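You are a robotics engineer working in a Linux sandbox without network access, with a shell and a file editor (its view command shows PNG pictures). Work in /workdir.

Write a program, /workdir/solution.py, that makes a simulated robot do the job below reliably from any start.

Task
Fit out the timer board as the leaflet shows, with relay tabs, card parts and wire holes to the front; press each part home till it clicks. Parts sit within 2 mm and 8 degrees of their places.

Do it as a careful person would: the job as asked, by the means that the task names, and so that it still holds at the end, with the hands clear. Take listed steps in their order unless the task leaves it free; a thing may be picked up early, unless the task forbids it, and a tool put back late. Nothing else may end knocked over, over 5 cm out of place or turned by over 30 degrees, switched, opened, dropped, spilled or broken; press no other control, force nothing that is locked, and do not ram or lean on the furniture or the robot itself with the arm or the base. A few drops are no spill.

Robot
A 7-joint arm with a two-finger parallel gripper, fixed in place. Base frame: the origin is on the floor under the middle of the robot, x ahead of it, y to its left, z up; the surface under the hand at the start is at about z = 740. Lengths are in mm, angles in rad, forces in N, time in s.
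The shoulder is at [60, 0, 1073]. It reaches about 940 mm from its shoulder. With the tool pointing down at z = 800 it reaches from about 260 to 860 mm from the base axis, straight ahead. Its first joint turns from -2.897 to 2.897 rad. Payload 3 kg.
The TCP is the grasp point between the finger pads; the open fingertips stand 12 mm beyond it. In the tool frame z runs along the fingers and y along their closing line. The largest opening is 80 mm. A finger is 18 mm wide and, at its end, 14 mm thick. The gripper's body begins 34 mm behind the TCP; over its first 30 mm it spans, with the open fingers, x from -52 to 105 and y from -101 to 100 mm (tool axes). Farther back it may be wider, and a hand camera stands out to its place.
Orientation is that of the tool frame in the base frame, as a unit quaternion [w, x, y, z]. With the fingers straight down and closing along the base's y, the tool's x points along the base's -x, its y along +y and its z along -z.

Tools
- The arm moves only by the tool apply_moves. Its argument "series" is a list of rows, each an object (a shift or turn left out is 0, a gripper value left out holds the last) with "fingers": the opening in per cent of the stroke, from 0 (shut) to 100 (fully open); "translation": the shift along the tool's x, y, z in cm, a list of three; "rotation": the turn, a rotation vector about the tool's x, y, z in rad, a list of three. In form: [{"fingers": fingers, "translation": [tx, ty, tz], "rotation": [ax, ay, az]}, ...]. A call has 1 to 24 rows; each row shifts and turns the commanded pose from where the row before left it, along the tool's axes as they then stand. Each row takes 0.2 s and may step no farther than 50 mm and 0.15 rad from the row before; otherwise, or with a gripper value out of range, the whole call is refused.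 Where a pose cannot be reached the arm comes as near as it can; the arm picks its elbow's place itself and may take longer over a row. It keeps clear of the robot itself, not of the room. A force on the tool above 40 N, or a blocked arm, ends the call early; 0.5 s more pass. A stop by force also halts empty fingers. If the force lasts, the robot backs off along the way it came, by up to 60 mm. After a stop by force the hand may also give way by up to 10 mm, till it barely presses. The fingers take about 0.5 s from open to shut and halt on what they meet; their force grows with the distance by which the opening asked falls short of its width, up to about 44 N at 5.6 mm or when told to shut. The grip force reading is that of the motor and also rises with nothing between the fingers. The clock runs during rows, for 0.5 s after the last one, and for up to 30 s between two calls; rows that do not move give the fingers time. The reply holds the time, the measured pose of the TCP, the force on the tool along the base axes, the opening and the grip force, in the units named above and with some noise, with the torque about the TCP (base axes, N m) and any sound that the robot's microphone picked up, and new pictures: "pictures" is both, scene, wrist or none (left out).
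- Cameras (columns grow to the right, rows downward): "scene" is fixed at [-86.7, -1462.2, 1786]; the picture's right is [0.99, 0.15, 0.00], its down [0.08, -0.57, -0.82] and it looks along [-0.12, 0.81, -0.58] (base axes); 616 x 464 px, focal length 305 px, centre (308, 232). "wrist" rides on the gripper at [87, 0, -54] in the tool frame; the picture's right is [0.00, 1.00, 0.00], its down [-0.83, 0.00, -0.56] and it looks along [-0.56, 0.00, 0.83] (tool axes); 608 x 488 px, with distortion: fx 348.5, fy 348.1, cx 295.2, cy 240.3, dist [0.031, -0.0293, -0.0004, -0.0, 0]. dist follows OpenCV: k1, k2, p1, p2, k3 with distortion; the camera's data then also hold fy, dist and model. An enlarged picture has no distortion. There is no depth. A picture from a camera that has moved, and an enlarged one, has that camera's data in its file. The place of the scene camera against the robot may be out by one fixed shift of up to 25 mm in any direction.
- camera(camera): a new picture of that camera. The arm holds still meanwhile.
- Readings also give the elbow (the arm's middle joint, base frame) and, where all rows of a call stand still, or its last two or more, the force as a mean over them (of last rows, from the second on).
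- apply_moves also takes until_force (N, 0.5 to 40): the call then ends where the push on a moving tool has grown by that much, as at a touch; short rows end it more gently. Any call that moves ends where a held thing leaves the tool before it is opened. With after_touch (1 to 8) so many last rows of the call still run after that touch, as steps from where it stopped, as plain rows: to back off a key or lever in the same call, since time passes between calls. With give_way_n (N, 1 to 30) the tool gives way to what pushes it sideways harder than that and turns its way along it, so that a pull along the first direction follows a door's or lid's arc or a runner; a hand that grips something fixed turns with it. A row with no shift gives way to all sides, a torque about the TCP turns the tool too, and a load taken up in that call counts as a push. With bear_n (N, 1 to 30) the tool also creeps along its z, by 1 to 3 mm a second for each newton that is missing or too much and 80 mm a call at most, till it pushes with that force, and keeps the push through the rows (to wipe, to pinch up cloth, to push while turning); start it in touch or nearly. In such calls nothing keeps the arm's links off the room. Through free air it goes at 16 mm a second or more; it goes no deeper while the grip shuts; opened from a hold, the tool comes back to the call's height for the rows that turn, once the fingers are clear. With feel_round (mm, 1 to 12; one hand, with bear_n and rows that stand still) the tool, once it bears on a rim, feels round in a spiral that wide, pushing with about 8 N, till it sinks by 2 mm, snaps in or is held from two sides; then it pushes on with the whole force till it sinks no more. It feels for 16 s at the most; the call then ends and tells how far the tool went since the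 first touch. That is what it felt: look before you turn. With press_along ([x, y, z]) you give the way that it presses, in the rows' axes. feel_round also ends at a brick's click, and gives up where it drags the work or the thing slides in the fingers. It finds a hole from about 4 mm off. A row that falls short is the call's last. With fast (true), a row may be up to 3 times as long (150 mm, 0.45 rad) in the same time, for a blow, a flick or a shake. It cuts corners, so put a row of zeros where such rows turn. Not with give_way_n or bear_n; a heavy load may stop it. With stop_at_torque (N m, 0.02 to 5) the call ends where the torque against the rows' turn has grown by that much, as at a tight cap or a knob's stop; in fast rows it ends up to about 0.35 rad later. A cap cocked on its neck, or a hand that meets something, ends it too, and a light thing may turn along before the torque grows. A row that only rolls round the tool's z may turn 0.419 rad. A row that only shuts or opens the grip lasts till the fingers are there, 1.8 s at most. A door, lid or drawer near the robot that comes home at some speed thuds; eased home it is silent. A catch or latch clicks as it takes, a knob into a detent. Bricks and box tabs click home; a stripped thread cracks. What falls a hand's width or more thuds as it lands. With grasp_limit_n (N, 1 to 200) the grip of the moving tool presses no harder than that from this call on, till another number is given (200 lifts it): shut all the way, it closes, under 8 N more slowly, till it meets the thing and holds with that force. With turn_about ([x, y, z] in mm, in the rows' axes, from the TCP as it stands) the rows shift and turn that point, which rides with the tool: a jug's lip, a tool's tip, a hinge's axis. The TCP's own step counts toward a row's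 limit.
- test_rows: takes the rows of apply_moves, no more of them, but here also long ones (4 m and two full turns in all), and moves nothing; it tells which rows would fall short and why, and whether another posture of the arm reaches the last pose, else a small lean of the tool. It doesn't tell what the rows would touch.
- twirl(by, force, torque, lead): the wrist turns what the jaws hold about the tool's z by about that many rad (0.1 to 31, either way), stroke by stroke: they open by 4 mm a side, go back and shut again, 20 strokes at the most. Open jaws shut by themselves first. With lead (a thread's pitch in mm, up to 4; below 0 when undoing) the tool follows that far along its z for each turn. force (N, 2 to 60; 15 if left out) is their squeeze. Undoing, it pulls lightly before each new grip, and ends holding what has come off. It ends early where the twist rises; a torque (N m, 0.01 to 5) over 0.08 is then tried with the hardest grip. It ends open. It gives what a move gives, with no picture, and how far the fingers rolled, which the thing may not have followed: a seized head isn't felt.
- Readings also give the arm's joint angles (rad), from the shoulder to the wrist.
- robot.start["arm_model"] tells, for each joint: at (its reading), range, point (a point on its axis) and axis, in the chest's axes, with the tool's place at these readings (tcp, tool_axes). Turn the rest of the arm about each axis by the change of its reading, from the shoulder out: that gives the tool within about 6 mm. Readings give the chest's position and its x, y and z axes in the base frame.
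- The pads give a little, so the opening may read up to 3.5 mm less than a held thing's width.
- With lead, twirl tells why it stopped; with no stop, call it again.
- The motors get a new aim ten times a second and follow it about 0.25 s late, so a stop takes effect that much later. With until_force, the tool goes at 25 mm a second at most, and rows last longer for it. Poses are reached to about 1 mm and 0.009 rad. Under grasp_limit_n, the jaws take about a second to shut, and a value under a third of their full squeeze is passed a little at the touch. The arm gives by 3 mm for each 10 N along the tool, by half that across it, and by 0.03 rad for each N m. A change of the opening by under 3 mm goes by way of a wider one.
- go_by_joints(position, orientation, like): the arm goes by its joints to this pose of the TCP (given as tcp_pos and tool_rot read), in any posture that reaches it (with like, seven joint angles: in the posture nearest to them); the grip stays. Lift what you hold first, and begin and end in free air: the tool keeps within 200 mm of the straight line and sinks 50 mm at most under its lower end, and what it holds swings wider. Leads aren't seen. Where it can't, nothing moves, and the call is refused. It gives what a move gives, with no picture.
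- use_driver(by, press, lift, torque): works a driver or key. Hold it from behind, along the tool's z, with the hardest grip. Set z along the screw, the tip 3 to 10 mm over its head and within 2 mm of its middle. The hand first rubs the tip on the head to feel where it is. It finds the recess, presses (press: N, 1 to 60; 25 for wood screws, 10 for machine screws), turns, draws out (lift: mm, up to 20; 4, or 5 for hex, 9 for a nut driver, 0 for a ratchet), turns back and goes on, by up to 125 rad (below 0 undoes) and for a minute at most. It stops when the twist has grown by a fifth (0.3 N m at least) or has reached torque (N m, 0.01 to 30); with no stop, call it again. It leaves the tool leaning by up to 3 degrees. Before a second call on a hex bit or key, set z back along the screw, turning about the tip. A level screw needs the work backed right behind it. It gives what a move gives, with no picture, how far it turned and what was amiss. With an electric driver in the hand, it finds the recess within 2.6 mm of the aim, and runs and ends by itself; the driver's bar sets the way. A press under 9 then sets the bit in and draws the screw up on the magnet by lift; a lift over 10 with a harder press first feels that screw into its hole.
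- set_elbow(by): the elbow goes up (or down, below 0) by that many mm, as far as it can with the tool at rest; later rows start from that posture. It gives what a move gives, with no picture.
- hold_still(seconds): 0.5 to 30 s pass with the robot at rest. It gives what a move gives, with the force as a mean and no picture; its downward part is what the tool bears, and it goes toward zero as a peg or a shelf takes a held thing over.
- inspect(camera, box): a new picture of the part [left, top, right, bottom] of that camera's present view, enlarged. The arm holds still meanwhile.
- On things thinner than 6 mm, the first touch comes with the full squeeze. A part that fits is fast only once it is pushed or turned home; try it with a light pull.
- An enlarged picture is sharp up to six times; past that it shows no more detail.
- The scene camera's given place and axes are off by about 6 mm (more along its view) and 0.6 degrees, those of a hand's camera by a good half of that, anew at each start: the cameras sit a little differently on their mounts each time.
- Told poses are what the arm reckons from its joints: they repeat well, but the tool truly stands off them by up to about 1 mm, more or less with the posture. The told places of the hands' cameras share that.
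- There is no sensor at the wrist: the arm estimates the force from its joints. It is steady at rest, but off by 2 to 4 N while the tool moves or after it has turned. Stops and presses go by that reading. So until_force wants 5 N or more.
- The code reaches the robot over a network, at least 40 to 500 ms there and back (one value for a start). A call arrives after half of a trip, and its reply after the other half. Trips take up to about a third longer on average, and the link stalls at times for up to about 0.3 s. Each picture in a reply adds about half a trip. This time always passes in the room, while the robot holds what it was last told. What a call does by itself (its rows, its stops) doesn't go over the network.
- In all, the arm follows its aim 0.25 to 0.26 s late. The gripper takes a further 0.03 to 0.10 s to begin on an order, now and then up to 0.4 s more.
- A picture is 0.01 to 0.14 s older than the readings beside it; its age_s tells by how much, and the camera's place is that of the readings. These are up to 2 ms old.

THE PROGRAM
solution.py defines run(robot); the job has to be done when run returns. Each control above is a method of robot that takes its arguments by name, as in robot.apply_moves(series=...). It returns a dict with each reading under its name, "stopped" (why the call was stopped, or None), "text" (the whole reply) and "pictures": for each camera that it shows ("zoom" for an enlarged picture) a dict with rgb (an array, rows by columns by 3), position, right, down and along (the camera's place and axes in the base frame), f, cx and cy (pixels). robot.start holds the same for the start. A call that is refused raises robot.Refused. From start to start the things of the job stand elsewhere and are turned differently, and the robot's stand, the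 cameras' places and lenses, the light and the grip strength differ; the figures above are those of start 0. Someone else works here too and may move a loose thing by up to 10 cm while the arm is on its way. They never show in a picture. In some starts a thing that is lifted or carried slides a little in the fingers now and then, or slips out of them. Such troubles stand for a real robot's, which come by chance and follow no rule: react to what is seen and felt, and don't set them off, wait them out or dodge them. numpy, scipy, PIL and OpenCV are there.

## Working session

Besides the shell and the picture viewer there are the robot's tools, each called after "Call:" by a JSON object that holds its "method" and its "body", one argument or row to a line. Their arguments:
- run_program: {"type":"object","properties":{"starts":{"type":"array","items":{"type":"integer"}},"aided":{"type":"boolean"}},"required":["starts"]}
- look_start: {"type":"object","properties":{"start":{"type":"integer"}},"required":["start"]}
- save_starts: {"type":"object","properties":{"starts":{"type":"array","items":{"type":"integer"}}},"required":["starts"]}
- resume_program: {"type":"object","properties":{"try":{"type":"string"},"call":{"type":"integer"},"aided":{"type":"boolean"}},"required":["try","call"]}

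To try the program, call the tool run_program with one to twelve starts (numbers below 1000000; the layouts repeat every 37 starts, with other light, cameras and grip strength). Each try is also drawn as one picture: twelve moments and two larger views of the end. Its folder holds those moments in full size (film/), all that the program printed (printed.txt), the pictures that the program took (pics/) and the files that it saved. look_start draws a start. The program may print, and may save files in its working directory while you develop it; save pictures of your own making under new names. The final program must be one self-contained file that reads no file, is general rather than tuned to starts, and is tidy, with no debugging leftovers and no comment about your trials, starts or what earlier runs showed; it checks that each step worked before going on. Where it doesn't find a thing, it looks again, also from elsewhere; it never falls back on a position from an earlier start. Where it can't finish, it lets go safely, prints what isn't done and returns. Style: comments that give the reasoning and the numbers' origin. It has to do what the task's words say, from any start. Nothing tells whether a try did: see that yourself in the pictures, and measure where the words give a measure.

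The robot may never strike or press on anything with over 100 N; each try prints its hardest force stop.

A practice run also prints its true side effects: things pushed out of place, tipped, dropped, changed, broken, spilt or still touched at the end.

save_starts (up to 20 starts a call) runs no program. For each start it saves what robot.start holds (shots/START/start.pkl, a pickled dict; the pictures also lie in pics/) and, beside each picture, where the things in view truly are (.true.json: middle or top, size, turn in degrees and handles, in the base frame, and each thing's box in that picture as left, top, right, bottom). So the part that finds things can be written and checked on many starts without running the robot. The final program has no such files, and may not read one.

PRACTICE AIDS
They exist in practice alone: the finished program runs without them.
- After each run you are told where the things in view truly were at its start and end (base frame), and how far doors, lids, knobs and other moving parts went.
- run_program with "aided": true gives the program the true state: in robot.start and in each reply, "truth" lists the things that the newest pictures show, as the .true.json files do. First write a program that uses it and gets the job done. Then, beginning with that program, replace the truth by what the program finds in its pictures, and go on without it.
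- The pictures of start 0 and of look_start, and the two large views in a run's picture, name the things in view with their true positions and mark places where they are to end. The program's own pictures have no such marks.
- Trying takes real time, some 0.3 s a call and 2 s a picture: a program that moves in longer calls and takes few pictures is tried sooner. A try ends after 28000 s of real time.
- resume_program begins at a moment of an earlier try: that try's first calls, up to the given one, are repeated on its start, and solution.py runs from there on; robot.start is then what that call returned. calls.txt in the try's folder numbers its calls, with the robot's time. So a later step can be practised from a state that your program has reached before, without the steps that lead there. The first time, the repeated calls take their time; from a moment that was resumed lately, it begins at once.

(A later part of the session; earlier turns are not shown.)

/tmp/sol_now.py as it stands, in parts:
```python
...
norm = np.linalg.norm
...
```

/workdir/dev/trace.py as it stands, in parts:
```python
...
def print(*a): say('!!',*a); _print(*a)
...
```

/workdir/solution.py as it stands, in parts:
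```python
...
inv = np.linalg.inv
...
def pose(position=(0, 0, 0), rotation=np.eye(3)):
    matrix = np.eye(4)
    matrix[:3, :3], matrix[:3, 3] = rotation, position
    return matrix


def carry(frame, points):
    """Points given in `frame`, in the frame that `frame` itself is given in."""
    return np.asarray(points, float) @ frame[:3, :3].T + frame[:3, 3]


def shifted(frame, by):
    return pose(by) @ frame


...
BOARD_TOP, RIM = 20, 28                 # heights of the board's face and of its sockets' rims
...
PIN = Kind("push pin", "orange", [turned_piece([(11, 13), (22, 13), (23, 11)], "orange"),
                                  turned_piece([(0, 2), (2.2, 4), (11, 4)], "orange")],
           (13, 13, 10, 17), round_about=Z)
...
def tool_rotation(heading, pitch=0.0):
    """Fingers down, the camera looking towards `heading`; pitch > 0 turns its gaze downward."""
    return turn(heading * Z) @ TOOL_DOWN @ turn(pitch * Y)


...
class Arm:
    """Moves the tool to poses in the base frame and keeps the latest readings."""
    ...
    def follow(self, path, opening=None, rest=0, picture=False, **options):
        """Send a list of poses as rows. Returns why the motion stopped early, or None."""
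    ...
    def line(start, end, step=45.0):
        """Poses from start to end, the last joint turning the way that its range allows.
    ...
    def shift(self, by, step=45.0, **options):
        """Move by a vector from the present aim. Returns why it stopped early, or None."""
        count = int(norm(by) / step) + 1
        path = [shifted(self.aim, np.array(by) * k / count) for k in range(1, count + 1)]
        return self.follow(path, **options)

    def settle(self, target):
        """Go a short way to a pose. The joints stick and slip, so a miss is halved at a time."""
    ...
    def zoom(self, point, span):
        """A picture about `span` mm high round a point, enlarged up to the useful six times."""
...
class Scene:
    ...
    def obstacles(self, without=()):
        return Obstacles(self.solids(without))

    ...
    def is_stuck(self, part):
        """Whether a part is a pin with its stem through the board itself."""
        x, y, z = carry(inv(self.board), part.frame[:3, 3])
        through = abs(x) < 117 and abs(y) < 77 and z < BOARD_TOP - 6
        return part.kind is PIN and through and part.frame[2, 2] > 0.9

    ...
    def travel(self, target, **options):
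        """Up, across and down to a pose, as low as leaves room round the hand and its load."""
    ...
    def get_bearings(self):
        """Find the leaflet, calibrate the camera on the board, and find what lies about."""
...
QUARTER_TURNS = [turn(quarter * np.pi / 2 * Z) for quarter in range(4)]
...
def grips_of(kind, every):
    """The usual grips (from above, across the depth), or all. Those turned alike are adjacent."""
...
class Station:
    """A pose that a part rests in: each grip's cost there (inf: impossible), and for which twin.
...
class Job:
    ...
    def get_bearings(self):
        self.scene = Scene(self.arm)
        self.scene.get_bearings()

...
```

```bash
cd /workdir && cat src/70_plan.py
```

```text
# ---------------------------------------------------------------------------------------------
# Planning how to hold a part. All sockets leave room only for fingers in front of and behind the
# part. Where it can't be taken that way, or doesn't stand upright, it is first set down elsewhere.
# Costs only rank the ways: they grow with the hand's lean, tight room and a shallow grip.
# ---------------------------------------------------------------------------------------------
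PLAY = 6.0                              # how much wider than the part the fingers open
STEEPEST = np.radians(61)               # the hand's lean at which it meets the bench
REGRASP = 2.5                           # the cost of setting a part down; an easy grip costs 0.5
CARRY = 0.001                           # the cost of each mm that it is carried on a detour
ROUGH = 1.5                             # the least cost of a rough grip
QUARTER_TURNS = [turn(quarter * np.pi / 2 * Z) for quarter in range(4)]


class Grip:
    """A way to hold a part: the tool's pose in the part's frame, and the width between the pads.

    In a `rough` grip the pads meet no faces squarely, so the part may turn as they close.
    A shallow one is tried `deeper` (mm) than planned: the fingertips then rest on what is below.
    """

    def __init__(self, tool, width, cost=0.0, rough=False, deeper=0.0):
        self.tool, self.width, self.cost, self.rough, self.deeper = tool, width, cost, rough, deeper
        self.opening = min(width + PLAY, OPEN)


def grip_shifts(asides, backs):
    """Shifts of the tool from the middle of the piece held, and their costs.

    The fingertips pass that middle by 12 mm less `back`: the deeper, the safer. Off the pads'
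    middle (`aside`), a grip gets past a neighbour, or keeps a leaning hand off the bench.
    """
    shifts = np.array([(aside, 0, -back) for aside in asides for back in backs])
    return shifts, 0.03 * (shifts[:, 0] ** 2 + (shifts[:, 2] + 6) ** 2)


@functools.cache
def grips_of(kind, every):
    """The usual grips (from above, across the depth), or all. Those turned alike are adjacent."""
    quarters = (0,) if kind.round_about is not None else (0, 1, 2, 3) if every else (0, 2)
    pitches = range(-180, 180, 5) if every else range(-30, 31, 10)
    shifts, costs = grip_shifts((0, -1.2, 1.2, -2.5, 2.5, -5, 5, -7.5, 7.5) if every else (0,),
                                (6, 8, 9.5, 10.5, 12, 14, 15.5) if every else (6, 8, 9.5))
    grips, itself, steps = [], Obstacles(kind.solids), np.linspace(-0.5, 0.5, 11)
    for quarter, pitch in itertools.product(quarters, pitches):
        rotation = tool_rotation(quarter * np.pi / 2, np.radians(pitch))
        centred, width = pose(kind.hold[3] * Z, rotation), kind.hold[1 - quarter % 2]
        clear = itself.clearance(HAND + finger_solids(width + PLAY), centred, shifts) > 1
        # Some of the face (of a round part: its line of contact) must lie 1.5 mm inside the pad.
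        along = np.cross(Z, rotation[:, 1]) * kind.hold[quarter % 2] * (kind is not PIN)
        face = np.array([u * along + v * kind.hold[2] * Z for u in steps for v in steps]) @ rotation
        pinched = np.any(np.all(abs(face - shifts[:, None] - 2.5 * Z) < (7.6, 1, 8.1), 2), 1)
        grips += [Grip(centred @ pose(shift), width, cost, deeper=2 * (cost > 2))
                  for shift, cost in zip(shifts[clear & pinched], costs[clear & pinched])]
    if every and kind is SINK:          # on its fins it can only be turned by the ends of its base
        for side, pitch in itertools.product((-1, 1), range(-180, 180, 15)):
            centred = pose(1.9 * Z, tool_rotation(side * np.pi / 2, np.radians(pitch)))
            grips += [Grip(centred @ pose(-back * Z), 76, 0.3) for back in (4, 7)]
    return grips + (skimming_grips(kind) if every and kind in CARDS else [])


def skimming_grips(card):
    """Pinches of the side edges of a card that lies flat, the fingertips down at its lower face."""
    grips = []
    for quarter, side, pitch in itertools.product((1, 3), (-1, 1), (30, 45, 60, 90)):
        rotation = tool_rotation(quarter * np.pi / 2, np.radians(side * pitch))
        down = np.sign(rotation[1, 2]) * Y
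        lowest = rotation @ (9 * np.sign(round(rotation[:, 0] @ down, 2)), 0, 12)
        grips += [Grip(pose(height * Z + depth * down - lowest, rotation), card.hold[0],
                       2 + 0.02 * abs(height - 28) - 0.2 * depth, deeper=3 - depth)
                  for height in (20, 28, 36, 44) for depth in (0.3, -0.5, -1.3)]
    return grips


def rough_grips(part):
    """Pinches of a part as it lies, at any heading and lean: of its body, else of all of it."""
    centre, itself = carry(part.frame, part.kind.hold[3] * Z), Obstacles(part.solids)
    axes, grips = np.vstack([part.frame[:3, :3].T, -part.frame[:3, :3].T]), []
    shifts, costs = grip_shifts((0, -4, 4), (6, 8, 10))
    for angles in itertools.product(range(0, 360, 15), range(-50, 51, 10), range(-30, 31, 10)):
        heading, pitch, roll = np.radians(angles)
        rotation = tool_rotation(heading, pitch) @ turn(roll * X)
        skew = min(angle_between(rotation[:, 1], axis) for axis in axes)
        for corners in (itself.solids[0].corners, itself.corners):
            across = (corners - centre) @ rotation[:, 1]
            width = round(np.ptp(across))
            centred = pose(centre + rotation[:, 1] * (across.max() + across.min()) / 2, rotation)
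            clear = itself.clearance(finger_solids(width + PLAY), centred, shifts) > 1
            if clear.any() and width + PLAY <= OPEN:
                grips += [Grip(inv(part.frame) @ centred @ pose(shift), width,
                               ROUGH + cost + 1.5 * skew, rough=True)
                          for shift, cost in zip(shifts[clear], costs[clear])]
                break
    return grips


class Station:
    """A pose that a part rests in: each grip's cost there (inf: impossible), and for which twin.

    With `exact`, no twins are tried. Where the part can't be lifted at once, `routes` tells for a
    grip which way it is slid first.
    """

    def __init__(self, scene, obstacles, kind, frame, grips, exact=False):
        arm = scene.arm
        self.costs, self.frames = np.full(len(grips), np.inf), np.zeros((len(grips), 4, 4))
        self.routes = {}
        middle = carry(frame, kind.middle)
        by_fingers, by_hand = obstacles.near(middle, 75), obstacles.near(middle, 280)
        for _, group in itertools.groupby(range(len(grips)),
                                          key=lambda number: grips[number].tool[:3, :3].tobytes()):
            group = np.array(list(group))
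            base = grips[group[0]]
            shifts = carry(inv(base.tool), [grips[number].tool[:3, 3] for number in group])
            for twin in [np.eye(4)] if base.rough or exact else kind.twins:
                tool = frame @ twin @ base.tool
                lean, roll = np.arccos(np.clip(-tool[2, 2], -1, 1)), abs(tool[2, 1])
                if lean > STEEPEST or roll > 0.55:
                    continue
                # The fingers need the room that a pose may be off by, the body a little more.
                fingers = by_fingers.clearance(finger_solids(base.opening), tool, shifts)
                if fingers.max() < 0.4:
                    continue
                body = by_hand.clearance(HAND, tool, shifts)
                costs = (1.2 * lean + 3 * roll
                         + (1 - fingers / 3).clip(0) + 1.5 * (1 - body / 12).clip(0))
                costs[(fingers < 0.4) | (body < 2)] = np.inf
                joints = arm.posture(tool) if np.any(costs < self.costs[group]) else None
                if joints is not None and obstacles.room(arm.forearm(joints)).min() > 62:
                    eye = carry(tool, CAMERA_ON_TOOL[:3, 3]) + 25 * Z
                    costs += arm.strain(joints) + 0.6 * by_fingers.hide(eye, middle + 4 * Z)
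                    # What failed here before (within about 20 degrees and 25 mm) is tried last.
                    costs += sum(norm((tool - mishap)[:3] * (1, 1, 1, 0.02)) < 0.5
                                 for mishap in scene.mishaps)
                    better = costs < self.costs[group]
                    self.costs[group[better]] = costs[better]
                    self.frames[group[better]] = frame @ twin


def route_off_board(obstacles, board, pin, tool):
    """The roomiest short way to slide a pin past the board's edge, held by an upright tool.

    `pin` and `tool` are in the board's frame. Returns the effort (mm) and the shifts on the way.
    """
    xs, ys = pin[0] + np.arange(-250, 251), pin[1] + np.arange(-170, 171)
    xs, ys = xs[abs(xs) < 130], ys[abs(ys) < 90]    # ends where the head is well past the edge
    boxes = np.array([(corners.min(0), corners.max(0)) for corners in
                      (carry(inv(board), solid.corners) for solid in obstacles.solids)])

    def room(offset, half, above):
        """Round a rectangle that rides with the pin, to all that stands higher than a level."""
        low, high = boxes[boxes[:, 1, 2] > above, :, :2].transpose(1, 2, 0)
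        dx, dy = (np.maximum(low[k] - at[:, None], at[:, None] - high[k]) - half[k]
                  for k, at in enumerate((xs + offset[0], ys + offset[1])))
        return np.hypot(dx.clip(0), dy.clip(0)[:, None]).min(2).ravel()

    shifts = np.stack(np.broadcast_arrays(xs - pin[0], ys[:, None] - pin[1], 0), -1).reshape(-1, 3)
    away = norm(shifts, axis=1)
    head = room((0, 0), (0, 0), BOARD_TOP + 0.5) - 6.5
    head += (max(1 - head[away.argmin()], 2) - 0.3 * away).clip(0)      # it may start in touch
    pads = room(tool[:2, 3] - pin[:2], abs(tool[:2, :2]) @ (9, 21.2), tool[2, 3] - 12.4)
    free = np.minimum(head, pads)
    effort = np.where(free > 0.3, 1 + 6 / (free.clip(0) + 0.5) ** 2, np.inf)
    steps = {1: 1, len(xs): 1, len(xs) - 1: 2 ** 0.5, len(xs) + 1: 2 ** 0.5}    # to each neighbour
    graph = sparse.diags([length * (effort[k:] + effort[:-k]) / 2 for k, length in steps.items()],
                         list(steps))
    efforts, before = dijkstra(graph, directed=False, indices=away.argmin(),
                               return_predecessors=True)
    rim = np.flatnonzero(np.pad(np.zeros((len(ys) - 2, len(xs) - 2)), 1, constant_values=1))
    cells = [rim[efforts[rim].argmin()]]
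    while before[cells[-1]] >= 0:
        cells.append(before[cells[-1]])
    return efforts[cells[0]], shifts[cells[::-1]]


def sliding_station(scene, obstacles, pin, grips):
    """The station of a stuck pin. Its barb keeps it from being lifted, but not from sliding.

    The lanes between the sockets run along the board's axes, so the fingers are held along those.
    """
    station, ways = Station(scene, obstacles, PIN, pin.frame, grips, exact=True), []
    station.costs[:] = np.inf
    upright = [number for number, grip in enumerate(grips) if grip.tool[2, 2] < -0.999]
    spot = carry(inv(scene.board), pin.frame[:3, 3])
    for yaw in QUARTER_TURNS:
        frame = scene.board @ pose(spot, yaw)
        costs = Station(scene, obstacles, PIN, frame, [grips[n] for n in upright], exact=True).costs
        ways += [(cost + grips[number].cost, number, frame)
                 for cost, number in zip(costs, upright) if cost < np.inf]
    best = np.inf
    for cost, number, frame in sorted(ways, key=first):
        if cost + 0.7 > best:
            break
        grip, tool = grips[number], frame @ grips[number].tool
        effort, shifts = route_off_board(obstacles, scene.board, spot, inv(scene.board) @ tool)
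        shifts, hand = shifts @ scene.board[:3, :3].T, HAND + finger_solids(grip.width)
        if (cost + effort / 100 < best and scene.arm.posture(shifted(tool, shifts[-1])) is not None
                and obstacles.clearance(hand, tool, shifts @ tool[:3, :3]).min() > 0):
            best = cost + effort / 100
            station.costs[number], station.frames[number] = best - grip.cost, frame
            station.routes[number] = tool[:3, 3] + shifts
    return station


def taking_station(scene, obstacles, part, grips):
    if scene.is_stuck(part):
        return sliding_station(scene, obstacles, part, grips)
    return Station(scene, obstacles, part.kind, part.frame, grips)


def free_spots(scene, obstacles, near):
    """Free spots of the bench in easy reach: two off its edges and near a point, then two roomy."""
    grid = np.array([(x, y, 0) for x in range(BENCH_LEFT + 55, BENCH_RIGHT - 54, 5)
                     for y in range(BENCH_FRONT + 55, 70, 5)], float)
    spots, (x, y, _) = carry(scene.board, grid), grid.T
    standing = [solid for solid in obstacles.solids if solid.corners[:, 2].max() > spots[0, 2] + 1]
    room = Obstacles(standing).room(spots + 4 * Z)
    inland = np.min([x - BENCH_LEFT, BENCH_RIGHT - x, y - BENCH_FRONT], 0)
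    handy = room.clip(0, 50) + 0.6 * inland.clip(0, 80) - 0.03 * norm(spots - near, axis=1)
    roomy = room.clip(0, 60) + 0.05 * abs(x) - 0.1 * y
    # The hand leans most freely between 500 and 700 mm from the robot's axis.
    awkward = 0.1 * (abs(norm(spots[:, :2], axis=1) - 600) - 100).clip(0)
    free, chosen = room > 30, []
    for merit in (handy, handy, roomy, roomy):
        if free.any():
            chosen.append(grid[np.where(free, merit - awkward, -np.inf).argmax()])
            free &= norm(grid - chosen[-1], axis=1) > 90
    return chosen


def resting_places(scene, obstacles, part, attitude):
    """Free poses that a part can be left in."""
    kind, yaws = part.kind, QUARTER_TURNS
    nests = CARD_NESTS if kind in CARDS else {PIN: PIN_NESTS, FUSE: FUSE_NESTS}.get(kind)
    if attitude == "as it is":
        if kind in CARDS and abs(part.frame[2, 1]) < 0.9 or kind is PIN and part.frame[2, 2] > 0.5:
            return []                   # on an edge or a tip, it would fall over
        rotations = [yaw @ (inv(scene.board) @ part.frame)[:3, :3] for yaw in yaws]
    elif nests and attitude == "upright":
        # A pin is let go with a good half of its stem in the holder, and sinks in by itself.
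        frames = [scene.board @ pose(nest + 4 * Z * (kind is PIN), yaw) for nest in nests
                  for yaw in (yaws[::2] if kind.round_about is None else yaws[:1])]
        return [frame for frame in frames
                if all(norm(other.middle - carry(frame, kind.middle)) > 15
                       for other in scene.parts if other is not part)]
    elif kind is FUSE or kind in CARDS and attitude != "lying":
        return []
    else:
        # A lying part has its top to the left or right, as the bench's free strips run that way.
        # Tipped by 64 degrees from standing on its head, it is past its balance and lies down.
        tip = {"upright": 0, "lying": np.pi / 2, "toppling": 2.02}[attitude]
        on_broad_side = kind in CARDS or kind is SINK and tip
        spins = yaws[:1] if kind is PIN else yaws[1::2] if on_broad_side else yaws
        rotations = [turn(angle * Y) @ spin for angle in sorted({-tip, tip}) for spin in spins]
    rests = [pose(-rotation @ kind.middle * (1, 1, 0) - (kind.corners @ rotation[2]).min() * Z,
                  rotation) for rotation in rotations]
    return [scene.board @ shifted(rest, spot)
            for spot in free_spots(scene, obstacles, part.middle) for rest in rests]


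class Move:
    """Take a part from a station in one of the grips and leave it at `end` (`final`: its seat)."""

    def __init__(self, part, grips, number, station, end, final=False):
        self.part, self.grip, self.end, self.final = part, grips[number], end, final
        self.start, self.route = station.frames[number], station.routes.get(number)


def seat_is_free(scene, part, goal, ignored=()):
    """Whether the loose parts leave room at a seat for a part and the fingers that bring it."""
    others = [other for other in scene.loose() if other is not part and other not in ignored]
    obstacles = scene.obstacles([part, *ignored])
    station = Station(scene, obstacles, part.kind, goal, grips_of(part.kind, False))
    return station.costs.min() < np.inf and all(
        Obstacles(other.solids).clearance(part.kind.solids, goal) > 2 for other in others)


def plan(scene, part, goal, ignored=()):
    """The first move of the cheapest way to bring a part to its seat, or None."""
    kind, obstacles = part.kind, scene.obstacles([part, *ignored])
    if not seat_is_free(scene, part, goal, ignored):
        return None
    for every in (False, True):
        grips = grips_of(kind, every)
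        start = taking_station(scene, obstacles, part, grips)
        end = Station(scene, obstacles, kind, goal, grips)
        own = np.array([grip.cost for grip in grips])
        pressing = end.costs + own + 3 * (own - 0.6).clip(0)    # only a firm grip bears the push
        if (start.costs + pressing).min() < 1.5 + REGRASP:
            break
    if np.isinf(start.costs.min()):
        return None
    # Backwards from the goal: the cost to finish by a station, with the part held in each grip.
    # A lying part may hide which side is its front, so it is rather stood up and looked at first.
    unsure = len(kind.flips) > 1 and part.frame[2, 2] < 0.5
    to_finish, obstacles = [(end, pressing + 4 * REGRASP * unsure)], scene.obstacles([part])
    for attitude in ("upright", "lying"):
        cheapest = min((start.costs + costs).min() for _, costs in to_finish)
        if cheapest < (1.5 + REGRASP if attitude == "upright" else np.inf):
            break
        onward = np.min([pressing] + [costs for _, costs in to_finish], 0)
        for frame in resting_places(scene, obstacles, part, attitude):
            station = Station(scene, obstacles, kind, frame, grips)
            way = norm((frame - part.frame)[:3, 3]) + norm((frame - goal)[:3, 3])
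            rest = REGRASP + CARRY * way + (station.costs + onward).min()
            to_finish.append((station, own + station.costs + rest))
    station, costs = min(to_finish, key=lambda way: (start.costs + way[1]).min())
    best = (start.costs + costs).argmin()
    if np.isinf(start.costs[best] + costs[best]):
        return None
    return Move(part, grips, best, start, station.frames[best], station is end)


def cheapest_rest(scene, part, grips, costs):
    """The cheapest of some grips to leave a part somewhere free with: its number and the pose."""
    obstacles, rough = scene.obstacles([part]), grips[0].rough
    numbers = np.sort(np.argsort(costs)[:np.isfinite(costs).sum()][:300 if rough else None])
    for attitude in ("as it is",) if rough else ("upright", "lying", "toppling", "as it is"):
        ways = []
        for frame in resting_places(scene, obstacles, part, attitude):
            away = norm((frame - part.frame)[:3, 3])
            if away > 30 or part is scene.held:
                station = Station(scene, obstacles, part.kind, frame, [grips[n] for n in numbers])
                total = station.costs + costs[numbers] + CARRY * (1 + 3 * rough) * away
                ways.append((total.min(), numbers[total.argmin()], station.frames[total.argmin()]))
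        if ways and min(ways, key=first)[0] < np.inf:
            return min(ways, key=first)[1:]
    return None, None


def ways_to_take(scene, obstacles, part):
    """Ever larger sets of grips for a part where it is, each with its station and costs."""
    for stage in range(2 if scene.is_stuck(part) else 3):
        grips = rough_grips(part) if stage == 2 else grips_of(part.kind, stage == 1)
        station = taking_station(scene, obstacles, part, grips)
        yield grips, station, station.costs + [grip.cost for grip in grips]


def taking_cost(scene, obstacles, part):
    least = np.inf
    for _, _, costs in ways_to_take(scene, obstacles, part):
        least = min(least, costs.min(initial=np.inf))
        if least < 2:
            break
    return least


def plan_aside(scene, part, ignored=()):
    """A move that takes a part into the open, or None."""
    least, move = np.inf, None
    for grips, start, costs in ways_to_take(scene, scene.obstacles([part, *ignored]), part):
        if costs.min(initial=np.inf) < least:
            number, end = cheapest_rest(scene, part, grips, costs)
            if end is not None and costs[number] < least:
                least, move = costs[number], Move(part, grips, number, start, end)
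        if least < 2:
            break
    return move


def plan_fetching(scene, part, goal):
    """A move that brings a part to where it is easier to take, if its seat is free for it."""
    return plan_aside(scene, part) if seat_is_free(scene, part, goal) else None


def plan_clearing(scene, part, goal):
    """A move that takes away a neighbour which keeps a part from its seat, or None."""
    others = [other for other in scene.loose() if other is not part]
    for ignored in ([other for other in others if other.kind not in CARDS], others):
        move = plan(scene, part, goal, ignored) or plan_aside(scene, part, ignored)
        if move:
            hand = HAND + finger_solids(move.grip.opening)
            hand += moved(part.kind.solids, inv(move.grip.tool))
            rooms = {other: min(Obstacles(other.solids).clearance(hand, frame @ move.grip.tool)
                                for frame in (move.start, move.end)) for other in ignored}
            for other in sorted(rooms, key=rooms.get):
                move = plan_aside(scene, other) if rooms[other] < 2 else None
                if move:
                    return move
    return None


def plan_ahead(scene, steps):
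    """A move that brings out a part which those fitted before it would wall in, or None."""
    kinds = [kind for kind, _ in steps]
    for part in scene.loose():
        if part.kind in kinds[1:] and not part.stays_free and not scene.is_stuck(part):
            earlier = steps[:len(kinds) - 1 - kinds[::-1].index(part.kind)]
            gone = [part] + [other for other in scene.loose() if other.kind in dict(earlier)]
            fitted = [solid for kind, seat in earlier
                      for solid in moved(kind.solids, scene.board @ pose(seat))]
            later = taking_cost(scene, Obstacles(scene.solids(gone) + fitted), part)
            now = taking_cost(scene, scene.obstacles([part]), part) if later > 2 else later
            part.stays_free = later < now + 0.7
            move = None if part.stays_free else plan_aside(scene, part)
            if move:
                return move
    return None
```

```bash
cd /workdir && cat build && cp solution.py tmp/solution_032.py && cp -r src tmp/src_032 && sed -n 1,224p src/40_arm.py && head -5 runs/032_start89/calls.txt | cut -c1-200; grep -n "def is_stuck" -A8 src/60_scene.py; grep -n "def travel" -A32 src/60_scene.py; grep -n "def get_bearings" -A30 src/60_scene.py
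```

```text
#!/bin/bash
cd /workdir
if [ "$1" = final ]; then cat src/*.py > solution.py; else cat src/*.py dev/rec.py dev/trace.py > solution.py; [ -n "$1" ] && echo "$1" >> solution.py; fi
python3 -m py_compile solution.py


# ---------------------------------------------------------------------------------------------
# The arm
# ---------------------------------------------------------------------------------------------
TOOL_DOWN = np.diag([-1.0, 1.0, -1.0])
OPEN = 80.0
EMPTY = 0.4                             # an opening less than even a card leaves between the pads
BENCH_Z = 740.0                         # roughly, from the description; calibration measures it
OUT_OF_REACH = "out of reach"           # a reply's words for a row that fell short


class Trouble(Exception):
    """A step didn't work; whoever catches this looks again and retries."""


def tool_rotation(heading, pitch=0.0):
    """Fingers down, the camera looking towards `heading`; pitch > 0 turns its gaze downward."""
    return turn(heading * Z) @ TOOL_DOWN @ turn(pitch * Y)


def heading_and_lean(tool):
    """A tool's heading, unwrapped as its last joint has to turn, and its lean from upright."""
    lean = swing(-Z, tool[:3, 2])
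    heading = heading_of(turn(-lean) @ tool[:3, :3] @ TOOL_DOWN)
    # The last joint allows -2.08 to 3.65 rad from the arm's own direction: 0.79 is the middle.
    middle = np.arctan2(tool[1, 3], tool[0, 3]) + 0.79
    return middle + wrap(heading - middle), lean


def way_up(tool):
    """The steepest way up along the pads' faces: on it, open fingers pass what is between them."""
    up = Z - tool[2, 1] * tool[:3, 1]
    return up / norm(up)


class Arm:
    """Moves the tool to poses in the base frame and keeps the latest readings."""

    def __init__(self, robot):
        self.robot, self.camera = robot, Camera()
        self.model = robot.start["arm_model"]
        self.chest = np.array(robot.start["chest position"])
        self.range = np.array(self.model["range"])
        self.offset, self.sounds, self.opening = np.zeros(3), "", OPEN
        # The priors for `locate_camera`: a reading's 0.2 mm of noise, over 3 mm and over 0.5 mm.
        self.equations = np.c_[np.diag([0.07] * 3 + [0.4] * 3), np.zeros(6)]
        self.take(robot.start)
        self.aim = self.tool

    def take(self, reply):
        """Note a reply. The tool's pose is kept consistent with the told place of the camera."""
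        if "tcp_pos" in reply:
            self.reply, self.gap = reply, reply["finger_gap"]
            w, *vector = reply["tool_rot"]
            self.told = pose(reply["tcp_pos"], Rotation.from_quat([*vector, w]).as_matrix())
        self.sounds += str(reply.get("heard") or "")
        pictures = reply.get("pictures") or {}
        picture = pictures.get("zoom") or pictures.get("wrist")
        if picture:
            self.shot = Shot(picture, self.camera, None, self.gap)
            self.on_tool = self.locate_camera()
            self.shot.tool = self.shot.told @ inv(self.on_tool)
            self.offset = self.shot.tool[:3, 3] - self.told[:3, 3]
            self.told[:3, :3] = self.shot.tool[:3, :3]
        return reply

    def locate_camera(self):
        """The camera's told place on the tool, which may be some mm off the description.

        That part of its offset from the readings turns with the tool; the rest is fixed and small.
        """
        tool = self.shot.told @ inv(CAMERA_ON_TOOL)
        rows = np.c_[tool[:3, :3], np.eye(3), (tool - self.told)[:3, 3]]
        self.equations = np.vstack([self.equations, rows])
        offsets = np.linalg.lstsq(self.equations[:, :6], self.equations[:, 6], rcond=None)[0]
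        return shifted(CAMERA_ON_TOOL, offsets[:3])

    @property
    def tool(self):
        return shifted(self.told, self.offset)

    # -- kinematics

    def forward(self, joints):
        """The tool's pose at some joint angles, and each joint's axis and a point on it."""
        frame, axes, points = pose(self.chest), [], []
        angles = joints - self.model["at"]
        for axis, point, angle in zip(self.model["axis"], self.model["point"], angles):
            axes.append(frame[:3, :3] @ axis)
            points.append(carry(frame, point))
            frame = frame @ turned_about(point, angle * np.array(axis))
        tool = frame @ pose(self.model["tcp"], np.transpose(self.model["tool_axes"]))
        return tool, np.array(axes), np.array(points)

    def posture(self, tool):
        """Joint angles for a pose with the elbow up and clear of all limits, or None."""
        direction = np.arctan2(tool[1, 3], tool[0, 3])
        joints = np.array([direction, 0.4, 0, 2.0, 0, 0.7, direction - heading_and_lean(tool)[0]])
        low, high = self.range.T + np.array([[0.06], [-0.06]])
        low[3] = 0.62                   # a straighter elbow is too near the end of the arm's reach
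        weights, ease = np.array([1, 1, 1, 300, 300, 300]), np.array([1, 1, 0.5, 1, 1, 1, 1])
        for _ in range(25):
            joints = joints.clip(low, high)
            now, axes, points = self.forward(joints)
            miss = weights * np.r_[tool[:3, 3] - now[:3, 3], turn_vector(tool @ inv(now))]
            if norm(miss) < 1:
                return joints if abs(joints[2]) < 1.0 else None
            jacobian = weights[:, None] * np.c_[np.cross(axes, now[:3, 3] - points), axes].T * ease
            step = jacobian.T @ np.linalg.solve(jacobian @ jacobian.T + 100 * np.eye(6), miss)
            joints = joints + step * ease / max(1, abs(step).max() / 0.4)
        return None

    def strain(self, joints):
        """0 in an easy posture; it grows near joint limits and with a stretched elbow or wrist."""
        margins = np.minimum(joints - self.range[:, 0], self.range[:, 1] - joints)
        return (2.5 * np.sum((0.4 - margins).clip(0)) + 2.5 * max(0.95 - joints[3], 0)
                + max(0.3 - joints[5], 0))

    def forearm(self, joints):
        """Points in the forearm and the wrist's side housing; both lie within 62 mm of these."""
        _, axes, points = self.forward(joints)
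        return [points[5] + (points[3] - points[5]) * along + axes[5] * aside
                for along in (0, 0.25, 0.5) for aside in (-70, 0, 70)]

    # -- motion

    def follow(self, path, opening=None, rest=0, picture=False, **options):
        """Send a list of poses as rows. Returns why the motion stopped early, or None."""
        if opening is not None:
            self.opening = float(np.clip(opening, 0, OPEN))
        path = list(path) + [path[-1] if len(path) else self.aim] * rest
        while path:
            batch, path, rows = path[:24], path[24:], []    # a call takes 24 rows at most
            for before, after in zip([self.aim] + batch, batch):
                step = inv(before) @ after
                rows.append({"translation": (step[:3, 3] / 10).tolist(),
                             "rotation": turn_vector(step).tolist(),
                             "fingers": self.opening / OPEN * 100})
            pictures = "wrist" if picture and not path else "none"
            reply = self.take(self.robot.apply_moves(series=rows, pictures=pictures, **options))
            stopped = reply["stopped"] or (OUT_OF_REACH if OUT_OF_REACH in reply["text"] else None)
            self.aim = self.tool if stopped else batch[-1]
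            if stopped:
                return stopped
        return None

    @staticmethod
    def line(start, end, step=45.0):
        """Poses from start to end, the last joint turning the way that its range allows.

        The steps leave room under a row's limits of 50 mm and 0.15 rad.
        """
        (heading, lean), (end_heading, end_lean) = heading_and_lean(start), heading_and_lean(end)
        shift, spin, tilt = end[:3, 3] - start[:3, 3], end_heading - heading, end_lean - lean
        count = int(max(norm(shift) / step, np.hypot(spin, norm(tilt)) / 0.125)) + 1
        return [pose(start[:3, 3] + shift * s,
                     turn(lean + tilt * s) @ tool_rotation(heading + spin * s))
                for s in np.arange(1, count + 1) / count]

    def go(self, *targets, step=45.0, rest=1, **options):
        """Move freely through some poses; anything that stops the arm on the way is trouble."""
        # Joint friction leaves the tool about 0.5 mm off its aim: meet the reading half way.
        drift = self.tool @ inv(self.aim)
        self.aim = pose((self.aim[:3, 3] + self.tool[:3, 3]) / 2,
                        turn(turn_vector(drift) / 2) @ self.aim[:3, :3])
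        path = []
        for target in targets:
            path += self.line(path[-1] if path else self.aim, target, step)
        stopped = self.follow(path, rest=rest, **options)
        if stopped == OUT_OF_REACH:
            self.unwind()
        if stopped:
            raise Trouble(f"the arm stopped on its way ({stopped})")

    def unwind(self):
        """Rise and regain the usual posture: past a stretched wrist the forearm may roll over."""
        self.shift(max(BENCH_Z + 300 - self.aim[2, 3], 0) * Z)
        direction = np.arctan2(self.aim[1, 3], self.aim[0, 3])
        home = pose(turn(direction * Z) @ (420, 0, BENCH_Z + 380), tool_rotation(direction))
        *vector, w = Rotation.from_matrix(home[:3, :3]).as_quat().tolist()
        self.take(self.robot.go_by_joints(position=home[:3, 3].tolist(), orientation=[w, *vector],
                                          like=self.posture(home).tolist()))
        self.aim = self.tool

    def shift(self, by, step=45.0, **options):
        """Move by a vector from the present aim. Returns why it stopped early, or None."""
        count = int(norm(by) / step) + 1
        path = [shifted(self.aim, np.array(by) * k / count) for k in range(1, count + 1)]
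        return self.follow(path, **options)

    def settle(self, target):
        """Go a short way to a pose. The joints stick and slip, so a miss is halved at a time."""
        for gain in (1, 0.5, 0.5, 0.5):
            miss, twist = target[:3, 3] - self.tool[:3, 3], turn_vector(target @ inv(self.tool))
            if norm(miss) < 0.45 and norm(twist) < 0.008:
                return
            twist = twist * (0.7 if norm(twist) > 0.006 else 0)
            miss = miss * (gain if norm(miss) > 2 else 0.5)
            self.follow(self.line(self.aim, nudged(self.aim, np.r_[miss, twist])))

    # -- pictures

    def look(self):
        self.take(self.robot.camera(camera="wrist"))
        return self.shot

    def zoom(self, point, span):
        """A picture about `span` mm high round a point, enlarged up to the useful six times."""
        seen = carry(inv(self.tool @ self.on_tool @ self.camera.mount), point)
        lens = self.robot.start["pictures"]["wrist"]
        size = np.array(lens["rgb"].shape[1::-1])
        half = size / 2 * np.clip(span * lens["f"] / seen[2] / size[1], 1 / 6, 0.95)
        pixel = seen[:2] / seen[2] * lens["f"] + (lens["cx"], lens["cy"])
        middle = np.clip(pixel, half, size - half)
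        corners = [int(v) for v in (*(middle - half), *(middle + half))]
        self.take(self.robot.inspect(camera="wrist", box=corners))
        return self.shot


def viewing_pose(point, heading, pitch, distance):
    """The tool pose that has a point in the middle of the picture, at a distance."""
    rotation = tool_rotation(heading, pitch)
    return pose(point - rotation @ carry(CAMERA_ON_TOOL, distance * Z), rotation)
1 5.6 s apply_moves
2 8.2 s apply_moves
3 10.9 s apply_moves
4 16.4 s apply_moves
5 18.9 s apply_moves
148:    def is_stuck(self, part):
149-        """Whether a part is a pin with its stem through the board itself."""
150-        x, y, z = carry(inv(self.board), part.frame[:3, 3])
151-        through = abs(x) < 117 and abs(y) < 77 and z < BOARD_TOP - 6
152-        return part.kind is PIN and through and part.frame[2, 2] > 0.9
153-
154-    def missing(self, kind):
155-        wanted = sum(step[0] is kind for step in STEPS)
156-        return wanted > sum(part.kind is kind for part in self.parts)
166:    def travel(self, target, **options):
167-        """Up, across and down to a pose, as low as leaves room round the hand and its load."""
168-        arm, obstacles, bench = self.arm, self.obstacles(), self.board[2, 3]
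169-        hand = HAND + finger_solids(round(max(arm.gap, options.get("opening", 0))))
170-        if self.held:
171-            hand = hand + moved(self.held.kind.solids, self.in_hand)
172-        corners = corners_of(hand)
173-        if abs(arm.reply["joint angles"][2]) > 0.55:        # the elbow has sagged to one side
174-            arm.take(arm.robot.set_elbow(by=200))
175-
176-        def over_bench(tool):
177-            return carry(tool, corners)[:, 2].min() - bench
178-
179-        # 55 mm passes over any loose part, also one that has been moved since it was seen.
180-        for floor in (55, 85, 120, 160, 210, 280):
181-            path = [shifted(tool, max(floor - over_bench(tool), 0) * Z)
182-                    for tool in [arm.aim] + arm.line(arm.aim, target, 20)]
183-            height = max(tool[2, 3] for tool in path[1:-1] or path) if floor > 55 else 0
184-            ends = [shifted(tool, max(height - tool[2, 3], 0) * Z) for tool in (path[0], path[-1])]
185-            if all(obstacles.clearance(hand, tool) > 10 and over_bench(tool) > 50
186-                   for tool in arm.line(*ends, 20)):
187-                break
188-        # Repeating a bend makes the arm pause there, where it would otherwise cut it.
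189-        bends = [tool for end, goal in zip(ends, (arm.aim, target)) for tool in
190-                 ([end, end] if end[2, 3] > goal[2, 3] + 1 else [end])]
191-        # A load goes at 100 mm/s, so that it doesn't fly far if it slips.
192-        arm.go(*bends, target, step=20 if self.held else 45, **options)
193-
194-    def viewpoints(self, point, headings, pitches, distance):
195-        """For each heading that allows it, a pose with a free sight of a point."""
196-        obstacles = self.obstacles([part for part in self.parts if norm(part.middle - point) < 12])
197-        above = point + np.arange(4, 60, 2)[:, None] * Z
198-        sight = above[np.argmax(obstacles.room(above) > 1)]         # the point may lie in a socket
220:    def get_bearings(self):
221-        """Find the leaflet, calibrate the camera on the board, and find what lies about."""
222-        shots = self.survey(0)
223-        measure_colour_cast(self.arm.camera, shots, self.board)
224-        self.leaflet = find_leaflet(shots, self.board)
225-        # Only views that differ in both heading and pitch tell the mount's shift from its turn.
226-        views = ((-1.3, 0.35, 230), (-0.7, -0.1, 220), (0, 0.5, 210), (0, -0.3, 230),
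227-                 (0.7, 0.1, 195), (1.5, 0.35, 230))
228-        close = [shot for shot in (self.look_at((0, -5, 35), *view) for view in views) if shot]
229-        self.board = calibrate(self.arm.camera, shots + close, self.board)
230-        self.leaflet = find_leaflet(shots, self.board)
231-        self.take_stock(shots)
232-
233-    def survey(self, attempt):
234-        """Three pictures that cover the bench; each attempt sees it from another side."""
235-        sides = ((10, 0, 0.35), (-20, 1.3, 0.3), (60, 0, 0.1), (-20, -1.2, 0.3))
236-        y, heading, pitch = sides[attempt % len(sides)]
237-        shots = [self.look_at((x, y, 35), heading, pitch, 390) for x in (-270, 0, 270)]
238-        return [shot for shot in shots if shot]
239-
240-    def known(self, shot, hue):
241-        """The mask of all that is known to show a colour, and of the fingers."""
242-        solids = [solid for part in self.parts if part.kind.hue == hue for solid in part.solids]
243-        if hue == "lime":
244-            solids += moved([box(*socket, poles * POLE + 3, 13, BOARD_TOP, RIM)
245-                             for poles, socket in enumerate(BLOCK_SOCKETS, 2)], self.board)
246-        hidden = shot.cover(solids, int(2 + 1.5 * shot.scale(self.board[:3, 3])))
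247-        printed = LEAFLET.moved(self.leaflet @ pose((0, 12, 10)))   # its foot is left blank
248-        hidden |= shot.cover(shot.fingers() + [printed], 3)
249-        if hue in ("orange", "yellow"):  # the board stands on brass pillars
250-            below, face = moved([UNDER_BOARD, BOARD[0]], self.board)
```

```bash
cd /workdir && cat > dev/exp4.py <<'EOF'

np.set_printoptions(suppress=True,precision=1,linewidth=160)
def run(robot):
    job=Job(Arm(robot)); job.get_bearings(); arm,scene=job.arm,job.scene; B=scene.board
    pins=[p for p in scene.parts if p.kind is PIN]
    for p in pins: print('pin',carry(inv(B),p.frame[:3,3]),scene.is_stuck(p))
    pin=[p for p in pins if scene.is_stuck(p)][0]
    spot=carry(inv(B),pin.frame[:3,3]); obstacles=scene.obstacles([pin])
    grips=[g for g in grips_of(PIN,True) if g.tool[2,2]<-0.999]
    ways=[]
    for yaw in QUARTER_TURNS:
        frame=B@pose(spot,yaw)
        costs=Station(scene,obstacles,PIN,frame,grips,exact=True).costs
        ways+=[(c+g.cost,g,frame) for c,g in zip(costs,grips) if c<np.inf]
    print(len(ways),'ways')
    if ways:
        c,g,frame=min(ways,key=first); tool=frame@g.tool
    else:
        tool=B@pose((spot[0],spot[1],RIM+12.6),tool_rotation(np.pi))
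    print('tool',carry(inv(B),tool[:3,3]))
    def rep(tag,s=None): print(tag,carry(inv(B),arm.tool[:3,3])-origin,'F',np.array(arm.reply['force'])@B[:3,:3],arm.gap,(s or '')[:50])
    scene.travel(shifted(tool,30*Z),opening=19); arm.zoom(pin.middle,50)
    arm.settle(shifted(tool,20*Z)); arm.shift(-20*Z,step=3,until_force=8,rest=1); arm.settle(tool)
    arm.shift(-2*Z,step=1,until_force=5,rest=1)
    arm.follow([],opening=0,rest=2); origin=carry(inv(B),arm.tool[:3,3]); print('origin',origin); rep('grip'); arm.zoom(pin.middle,50)
    for name,d in (('+x',X),('-x',-X),('+y',Y),('-y',-Y)):
        d=B[:3,:3]@d; start=arm.aim
        for k in range(9):
            s=arm.shift(2*d,step=1,rest=2); f=-np.array(arm.reply['force'])@d
            if s or f>22 or arm.gap<5: break
        rep(name,s); arm.zoom(pin.middle,50)
        arm.follow(arm.line(arm.aim,start,2),rest=2); rep('  back')
    for k in range(10):
        s=arm.shift(1.5*Z,step=1,rest=2); rep('up',s)
        if s or arm.reply['force'][2]<-22 or arm.gap<5: break
    arm.zoom(pin.middle,50)
    arm.follow([],opening=19,rest=2); arm.shift(40*Z); arm.zoom(pin.middle,50)
EOF
cat src/*.py dev/exp4.py > solution.py && python3 -m py_compile solution.py && echo built
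```

```text
built
```

Call:
{"method": "resume_program", "body": {
  "try": "032_start89",
  "call": 1
}}

```text
start 89: the program ran to its end; ended at 243 s after 132 calls; force stops 0; side effects: none; picture: runs/033_start89/film.png
truly, at the start (base frame, mm): finned heat sink middle [608.0, 217.0, 753.0], turned -168.0 degrees; orange push pin middle [592.0, 560.0, 751.0], turned 8.0 degrees; orange push pin middle [595.0, 397.0, 760.0], turned 61.0 degrees; red display card middle [435.0, 555.0, 770.0], turned -45.0 degrees; purple logic card middle [471.0, 591.0, 770.0], turned -45.0 degrees; cartridge fuse middle [805.0, 265.0, 756.0], turned -45.0 degrees; cartridge fuse middle [779.0, 238.0, 756.0], turned -45.0 degrees; blue relay middle [340.0, 440.0, 761.0], turned -131.0 degrees; yellow relay middle [467.0, 317.0, 761.0], turned -50.0 degrees; blue relay middle [424.0, 390.0, 761.0], turned 47.0 degrees; short terminal block middle [845.0, 238.0, 756.0], turned 142.0 degrees; medium terminal block middle [740.0, 267.0, 756.0], turned 84.0 degrees; long terminal block middle [508.0, 263.0, 751.0], turned -2.0 degrees
truly, at the end (base frame, mm): finned heat sink middle [608.0, 217.0, 753.0], turned -168.0 degrees; orange push pin middle [595.0, 396.0, 760.0], turned 60.0 degrees; cartridge fuse middle [805.0, 265.0, 756.0], turned -45.0 degrees; cartridge fuse middle [779.0, 238.0, 756.0], turned -45.0 degrees; blue relay middle [340.0, 440.0, 761.0], turned -131.0 degrees; yellow relay middle [467.0, 317.0, 761.0], turned -50.0 degrees; blue relay middle [424.0, 390.0, 761.0], turned 47.0 degrees; short terminal block middle [845.0, 238.0, 756.0], turned 142.0 degrees; medium terminal block middle [740.0, 267.0, 756.0],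 turned 84.0 degrees; long terminal block middle [508.0, 263.0, 751.0], turned -2.0 degrees; leaflet middle [766.0, 577.0, 873.0], turned -45.0 degrees; red trackball ball middle [830.0, 114.0, 764.0], turned 46.0 degrees; small white dish middle [830.0, 114.0, 750.0], turned 46.0 degrees
pin [-9.4 -6.   8.5] True
pin [-127.3  107.2    0.4] False
36 ways
tool [-9.4 -6.  41. ]
origin [-9.3 -6.4 40.1]
grip [0. 0. 0.] F [ 0.6 -1.   4.1] 11.7 
+x [ 7.6  1.7 -0.3] F [-17.6  -0.6   4.8] 11.7 
  back [4.9 0.6 0.3] F [7.1 1.9 2.8] 11.7 
-x [-7.5 -0.2  0.1] F [18.  -0.3  3.4] 11.7 
  back [-4.9  0.6 -0. ] F [-6.8  0.3  1.8] 11.7 
+y [-0.8 13.5 -0.1] F [ -2.  -20.7  10.6] 11.7 
  back [-1.2  5.6  0.8] F [ 0.5 11.4  2.5] 11.7 
-y [-1.1 -1.5  0.5] F [ 1.5 24.   0.9] 11.7 
  back [-1.1  0.2  0.3] F [ 0.4 -0.9  6. ] 11.7 
up [-0.9  0.5  0.3] F [-1.2  1.3  1. ] 11.7 
up [-0.7  0.4  0.3] F [-1.5  1.9 -0.8] 11.7 
up [-0.8  0.3  0.4] F [-1.1  0.8 -4.6] 11.7 
up [-0.7  0.1  0.4] F [-1.2  1.2 -7.6] 11.7 
up [-0.8  0.   0.4] F [-1.3  1.7 -9.6] 11.7 
up [-0.8 -0.3  0.4] F [ -1.4   3.3 -13.1] 11.7 
up [-0.9 -0.5  0.4] F [ -1.3   4.6 -15.3] 11.7 
up [ 1.3  1.6 11.8] F [ 0.8  0.8 -0.2] 0.0 stopped in row 4: the held thing left the tool; th
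```

```bash
cd /workdir && cp tmp/solution_032.py solution.py && ls runs/033_start89/pics | grep -v json | tail -9 && ./py - <<'EOF'
import cv2,glob,numpy as np
fs=sorted(glob.glob('/workdir/runs/033_start89/pics/*.png')+glob.glob('/workdir/runs/033_start89/pics/*.jpg'))[-8:]
tags=['before','grip','+x','-x','+y','-y','after pull','end']
ims=[]
for f,t in zip(fs,tags):
    im=cv2.resize(cv2.imread(f),(440,352)); cv2.putText(im,t,(8,24),0,0.8,(0,255,255),2); ims.append(im)
cv2.imwrite('/tmp/m.jpg',np.vstack([np.hstack(ims[:4]),np.hstack(ims[4:])]))
EOF
```

```text
087_zoom.png
091_zoom.png
103_zoom.png
114_zoom.png
127_zoom.png
140_zoom.png
147_zoom.png
158_zoom.png
162_zoom.png
```

View /tmp/m.jpg

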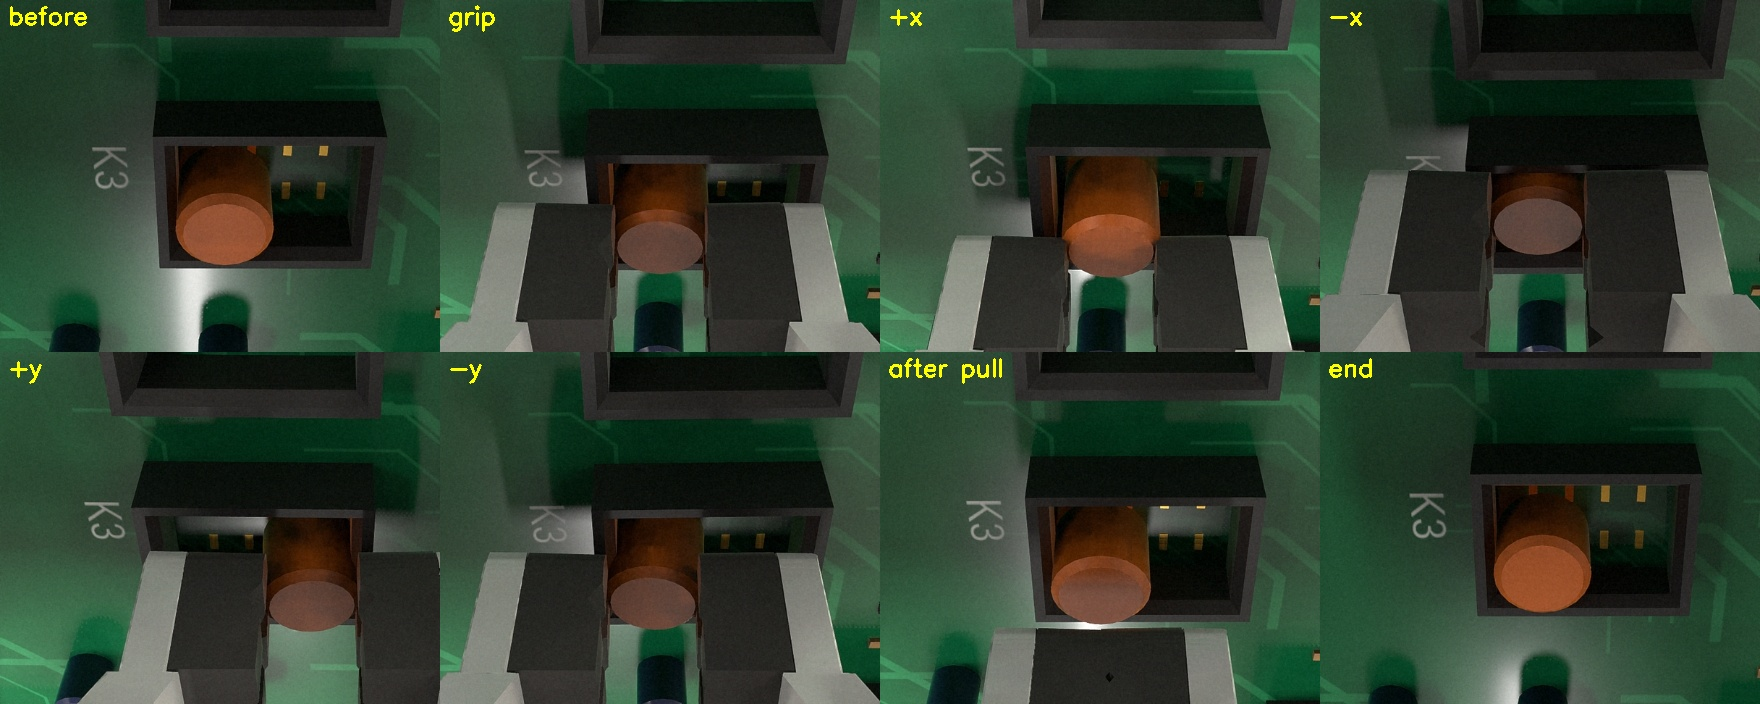

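```bash
cd /workdir && ./build final && cmp solution.py tmp/solution_032.py && echo "solution.py is the file tested in run 032"; ls runs/032_start85; sed -n 1,30p solution.py; grep -n -i -E "#.*(trial|earlier run|layout|seed|debug|start [0-9])" solution.py
```

```text
solution.py is the file tested in run 032
calls.txt
film
film.png
pics
printed.txt
solution.py
"""Fit out the timer board: heat sink, push pins, cards, fuses, relays and terminal blocks.

Everything is found with the wrist camera, by fitting models of the things' outlines to pictures.
The board comes first. It serves to calibrate the camera, and all seats are given in its frame.
The parts are then fitted in the leaflet's order. Each is looked at before it is gripped and again
in the fingers, and is pressed down until its catch is heard. A part that lies on its side, faces
the wrong way or is hemmed in is first set down somewhere better. After any trouble the hand is
freed, the bench is searched again, and the step is planned anew from what is seen then.
"""
import functools
import itertools
import operator

import cv2
import numpy as np
from scipy import sparse
from scipy.optimize import least_squares
from scipy.sparse.csgraph import dijkstra
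from scipy.spatial import ConvexHull
from scipy.spatial.transform import Rotation

# ---------------------------------------------------------------------------------------------
# Geometry. Poses are 4 x 4 matrices, lengths are in mm and angles in rad.
# ---------------------------------------------------------------------------------------------
X, Y, Z = np.eye(3)
inv = np.linalg.inv
norm = np.linalg.norm
first = operator.itemgetter(0)
```

```bash
cd /workdir && cat > /tmp/chk.py <<'EOF'
import numpy as np
from scipy.optimize import linear_sum_assignment
# end positions as reported for run 032: sink, pins, red, purple, fuses, blue, yellow, blue, short, medium, long
E={85:"615,515 636,494 593,537 518,626 567,578 549,451 575,476 527,544 500,571 473,598 433,561 459,535 491,503",
86:"650,268 671,247 629,289 553,378 602,331 585,203 611,228 509,350 535,323 562,296 469,313 494,288 527,255",
87:"721,339 699,360 742,318 624,449 673,401 655,274 681,299 579,421 606,394 633,367 540,384 565,359 598,326",
88:"614,304 593,325 636,282 518,413 567,366 550,238 575,263 527,332 500,359 473,385 433,349 459,323 491,291",
90:"508,410 487,431 530,388 412,519 461,472 444,344 469,370 421,438 394,465 367,491 327,455 353,429 385,397",
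91:"438,551 417,572 459,530 341,661 390,614 373,486 398,512 350,579 323,606 296,633 257,596 282,571 315,538",
92:"685,303 706,282 664,325 589,413 638,366 620,238 646,263 598,332 571,358 544,385 504,349 530,323 562,291",
93:"650,410 671,388 629,431 553,519 602,472 585,344 611,370 508,491 535,465 562,438 469,455 494,429 527,397",
94:"650,410 671,388 629,431 553,519 602,472 585,344 610,370 562,438 535,465 508,491 469,455 494,429 527,397",
95:"579,480 558,501 600,459 483,590 532,542 514,415 540,440 491,508 465,535 438,562 398,525 424,500 456,467",
96:"650,410 671,388 629,431 553,519 602,472 584,345 610,370 562,438 535,465 508,492 469,455 494,429 527,397"}
S=np.array([(70,42),(40,42),(100,42),(-76,54),(-8,54),(70,-14),(70,-50),(-88,0),(-50,0),(-12,0),(-90,-54),(-54,-54),(-8,-54)],float)
kind=np.array([0,1,1,2,3,4,4,5,6,5,7,8,9])
a=np.radians(-45); R=np.array([[np.cos(a),-np.sin(a)],[np.sin(a),np.cos(a)]])
for s,t in E.items():
    P=np.array([p.split(',') for p in t.split()],float)@R
    D=np.linalg.norm((P-P.mean(0))[:,None]-(S-S.mean(0)),axis=2)+1e3*(kind[:,None]!=kind)
    i,j=linear_sum_assignment(D); print(s,'worst %.1f mm (kind %d), without the cards %.1f'%(D[i,j].max(),kind[D[i,j].argmax()],D[i,j][(kind!=2)&(kind!=3)].max()))
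EOF
./py /tmp/chk.py
```

```text
85 worst 1.9 mm (kind 2), without the cards 0.9
86 worst 2.4 mm (kind 2), without the cards 0.9
87 worst 2.2 mm (kind 2), without the cards 0.7
88 worst 2.4 mm (kind 2), without the cards 0.8
90 worst 2.5 mm (kind 2), without the cards 0.8
91 worst 2.4 mm (kind 2), without the cards 0.8
92 worst 2.2 mm (kind 2), without the cards 0.9
93 worst 2.7 mm (kind 2), without the cards 1.0
94 worst 2.7 mm (kind 2), without the cards 0.9
95 worst 1.9 mm (kind 2), without the cards 0.8
96 worst 2.8 mm (kind 2), without the cards 0.8
```

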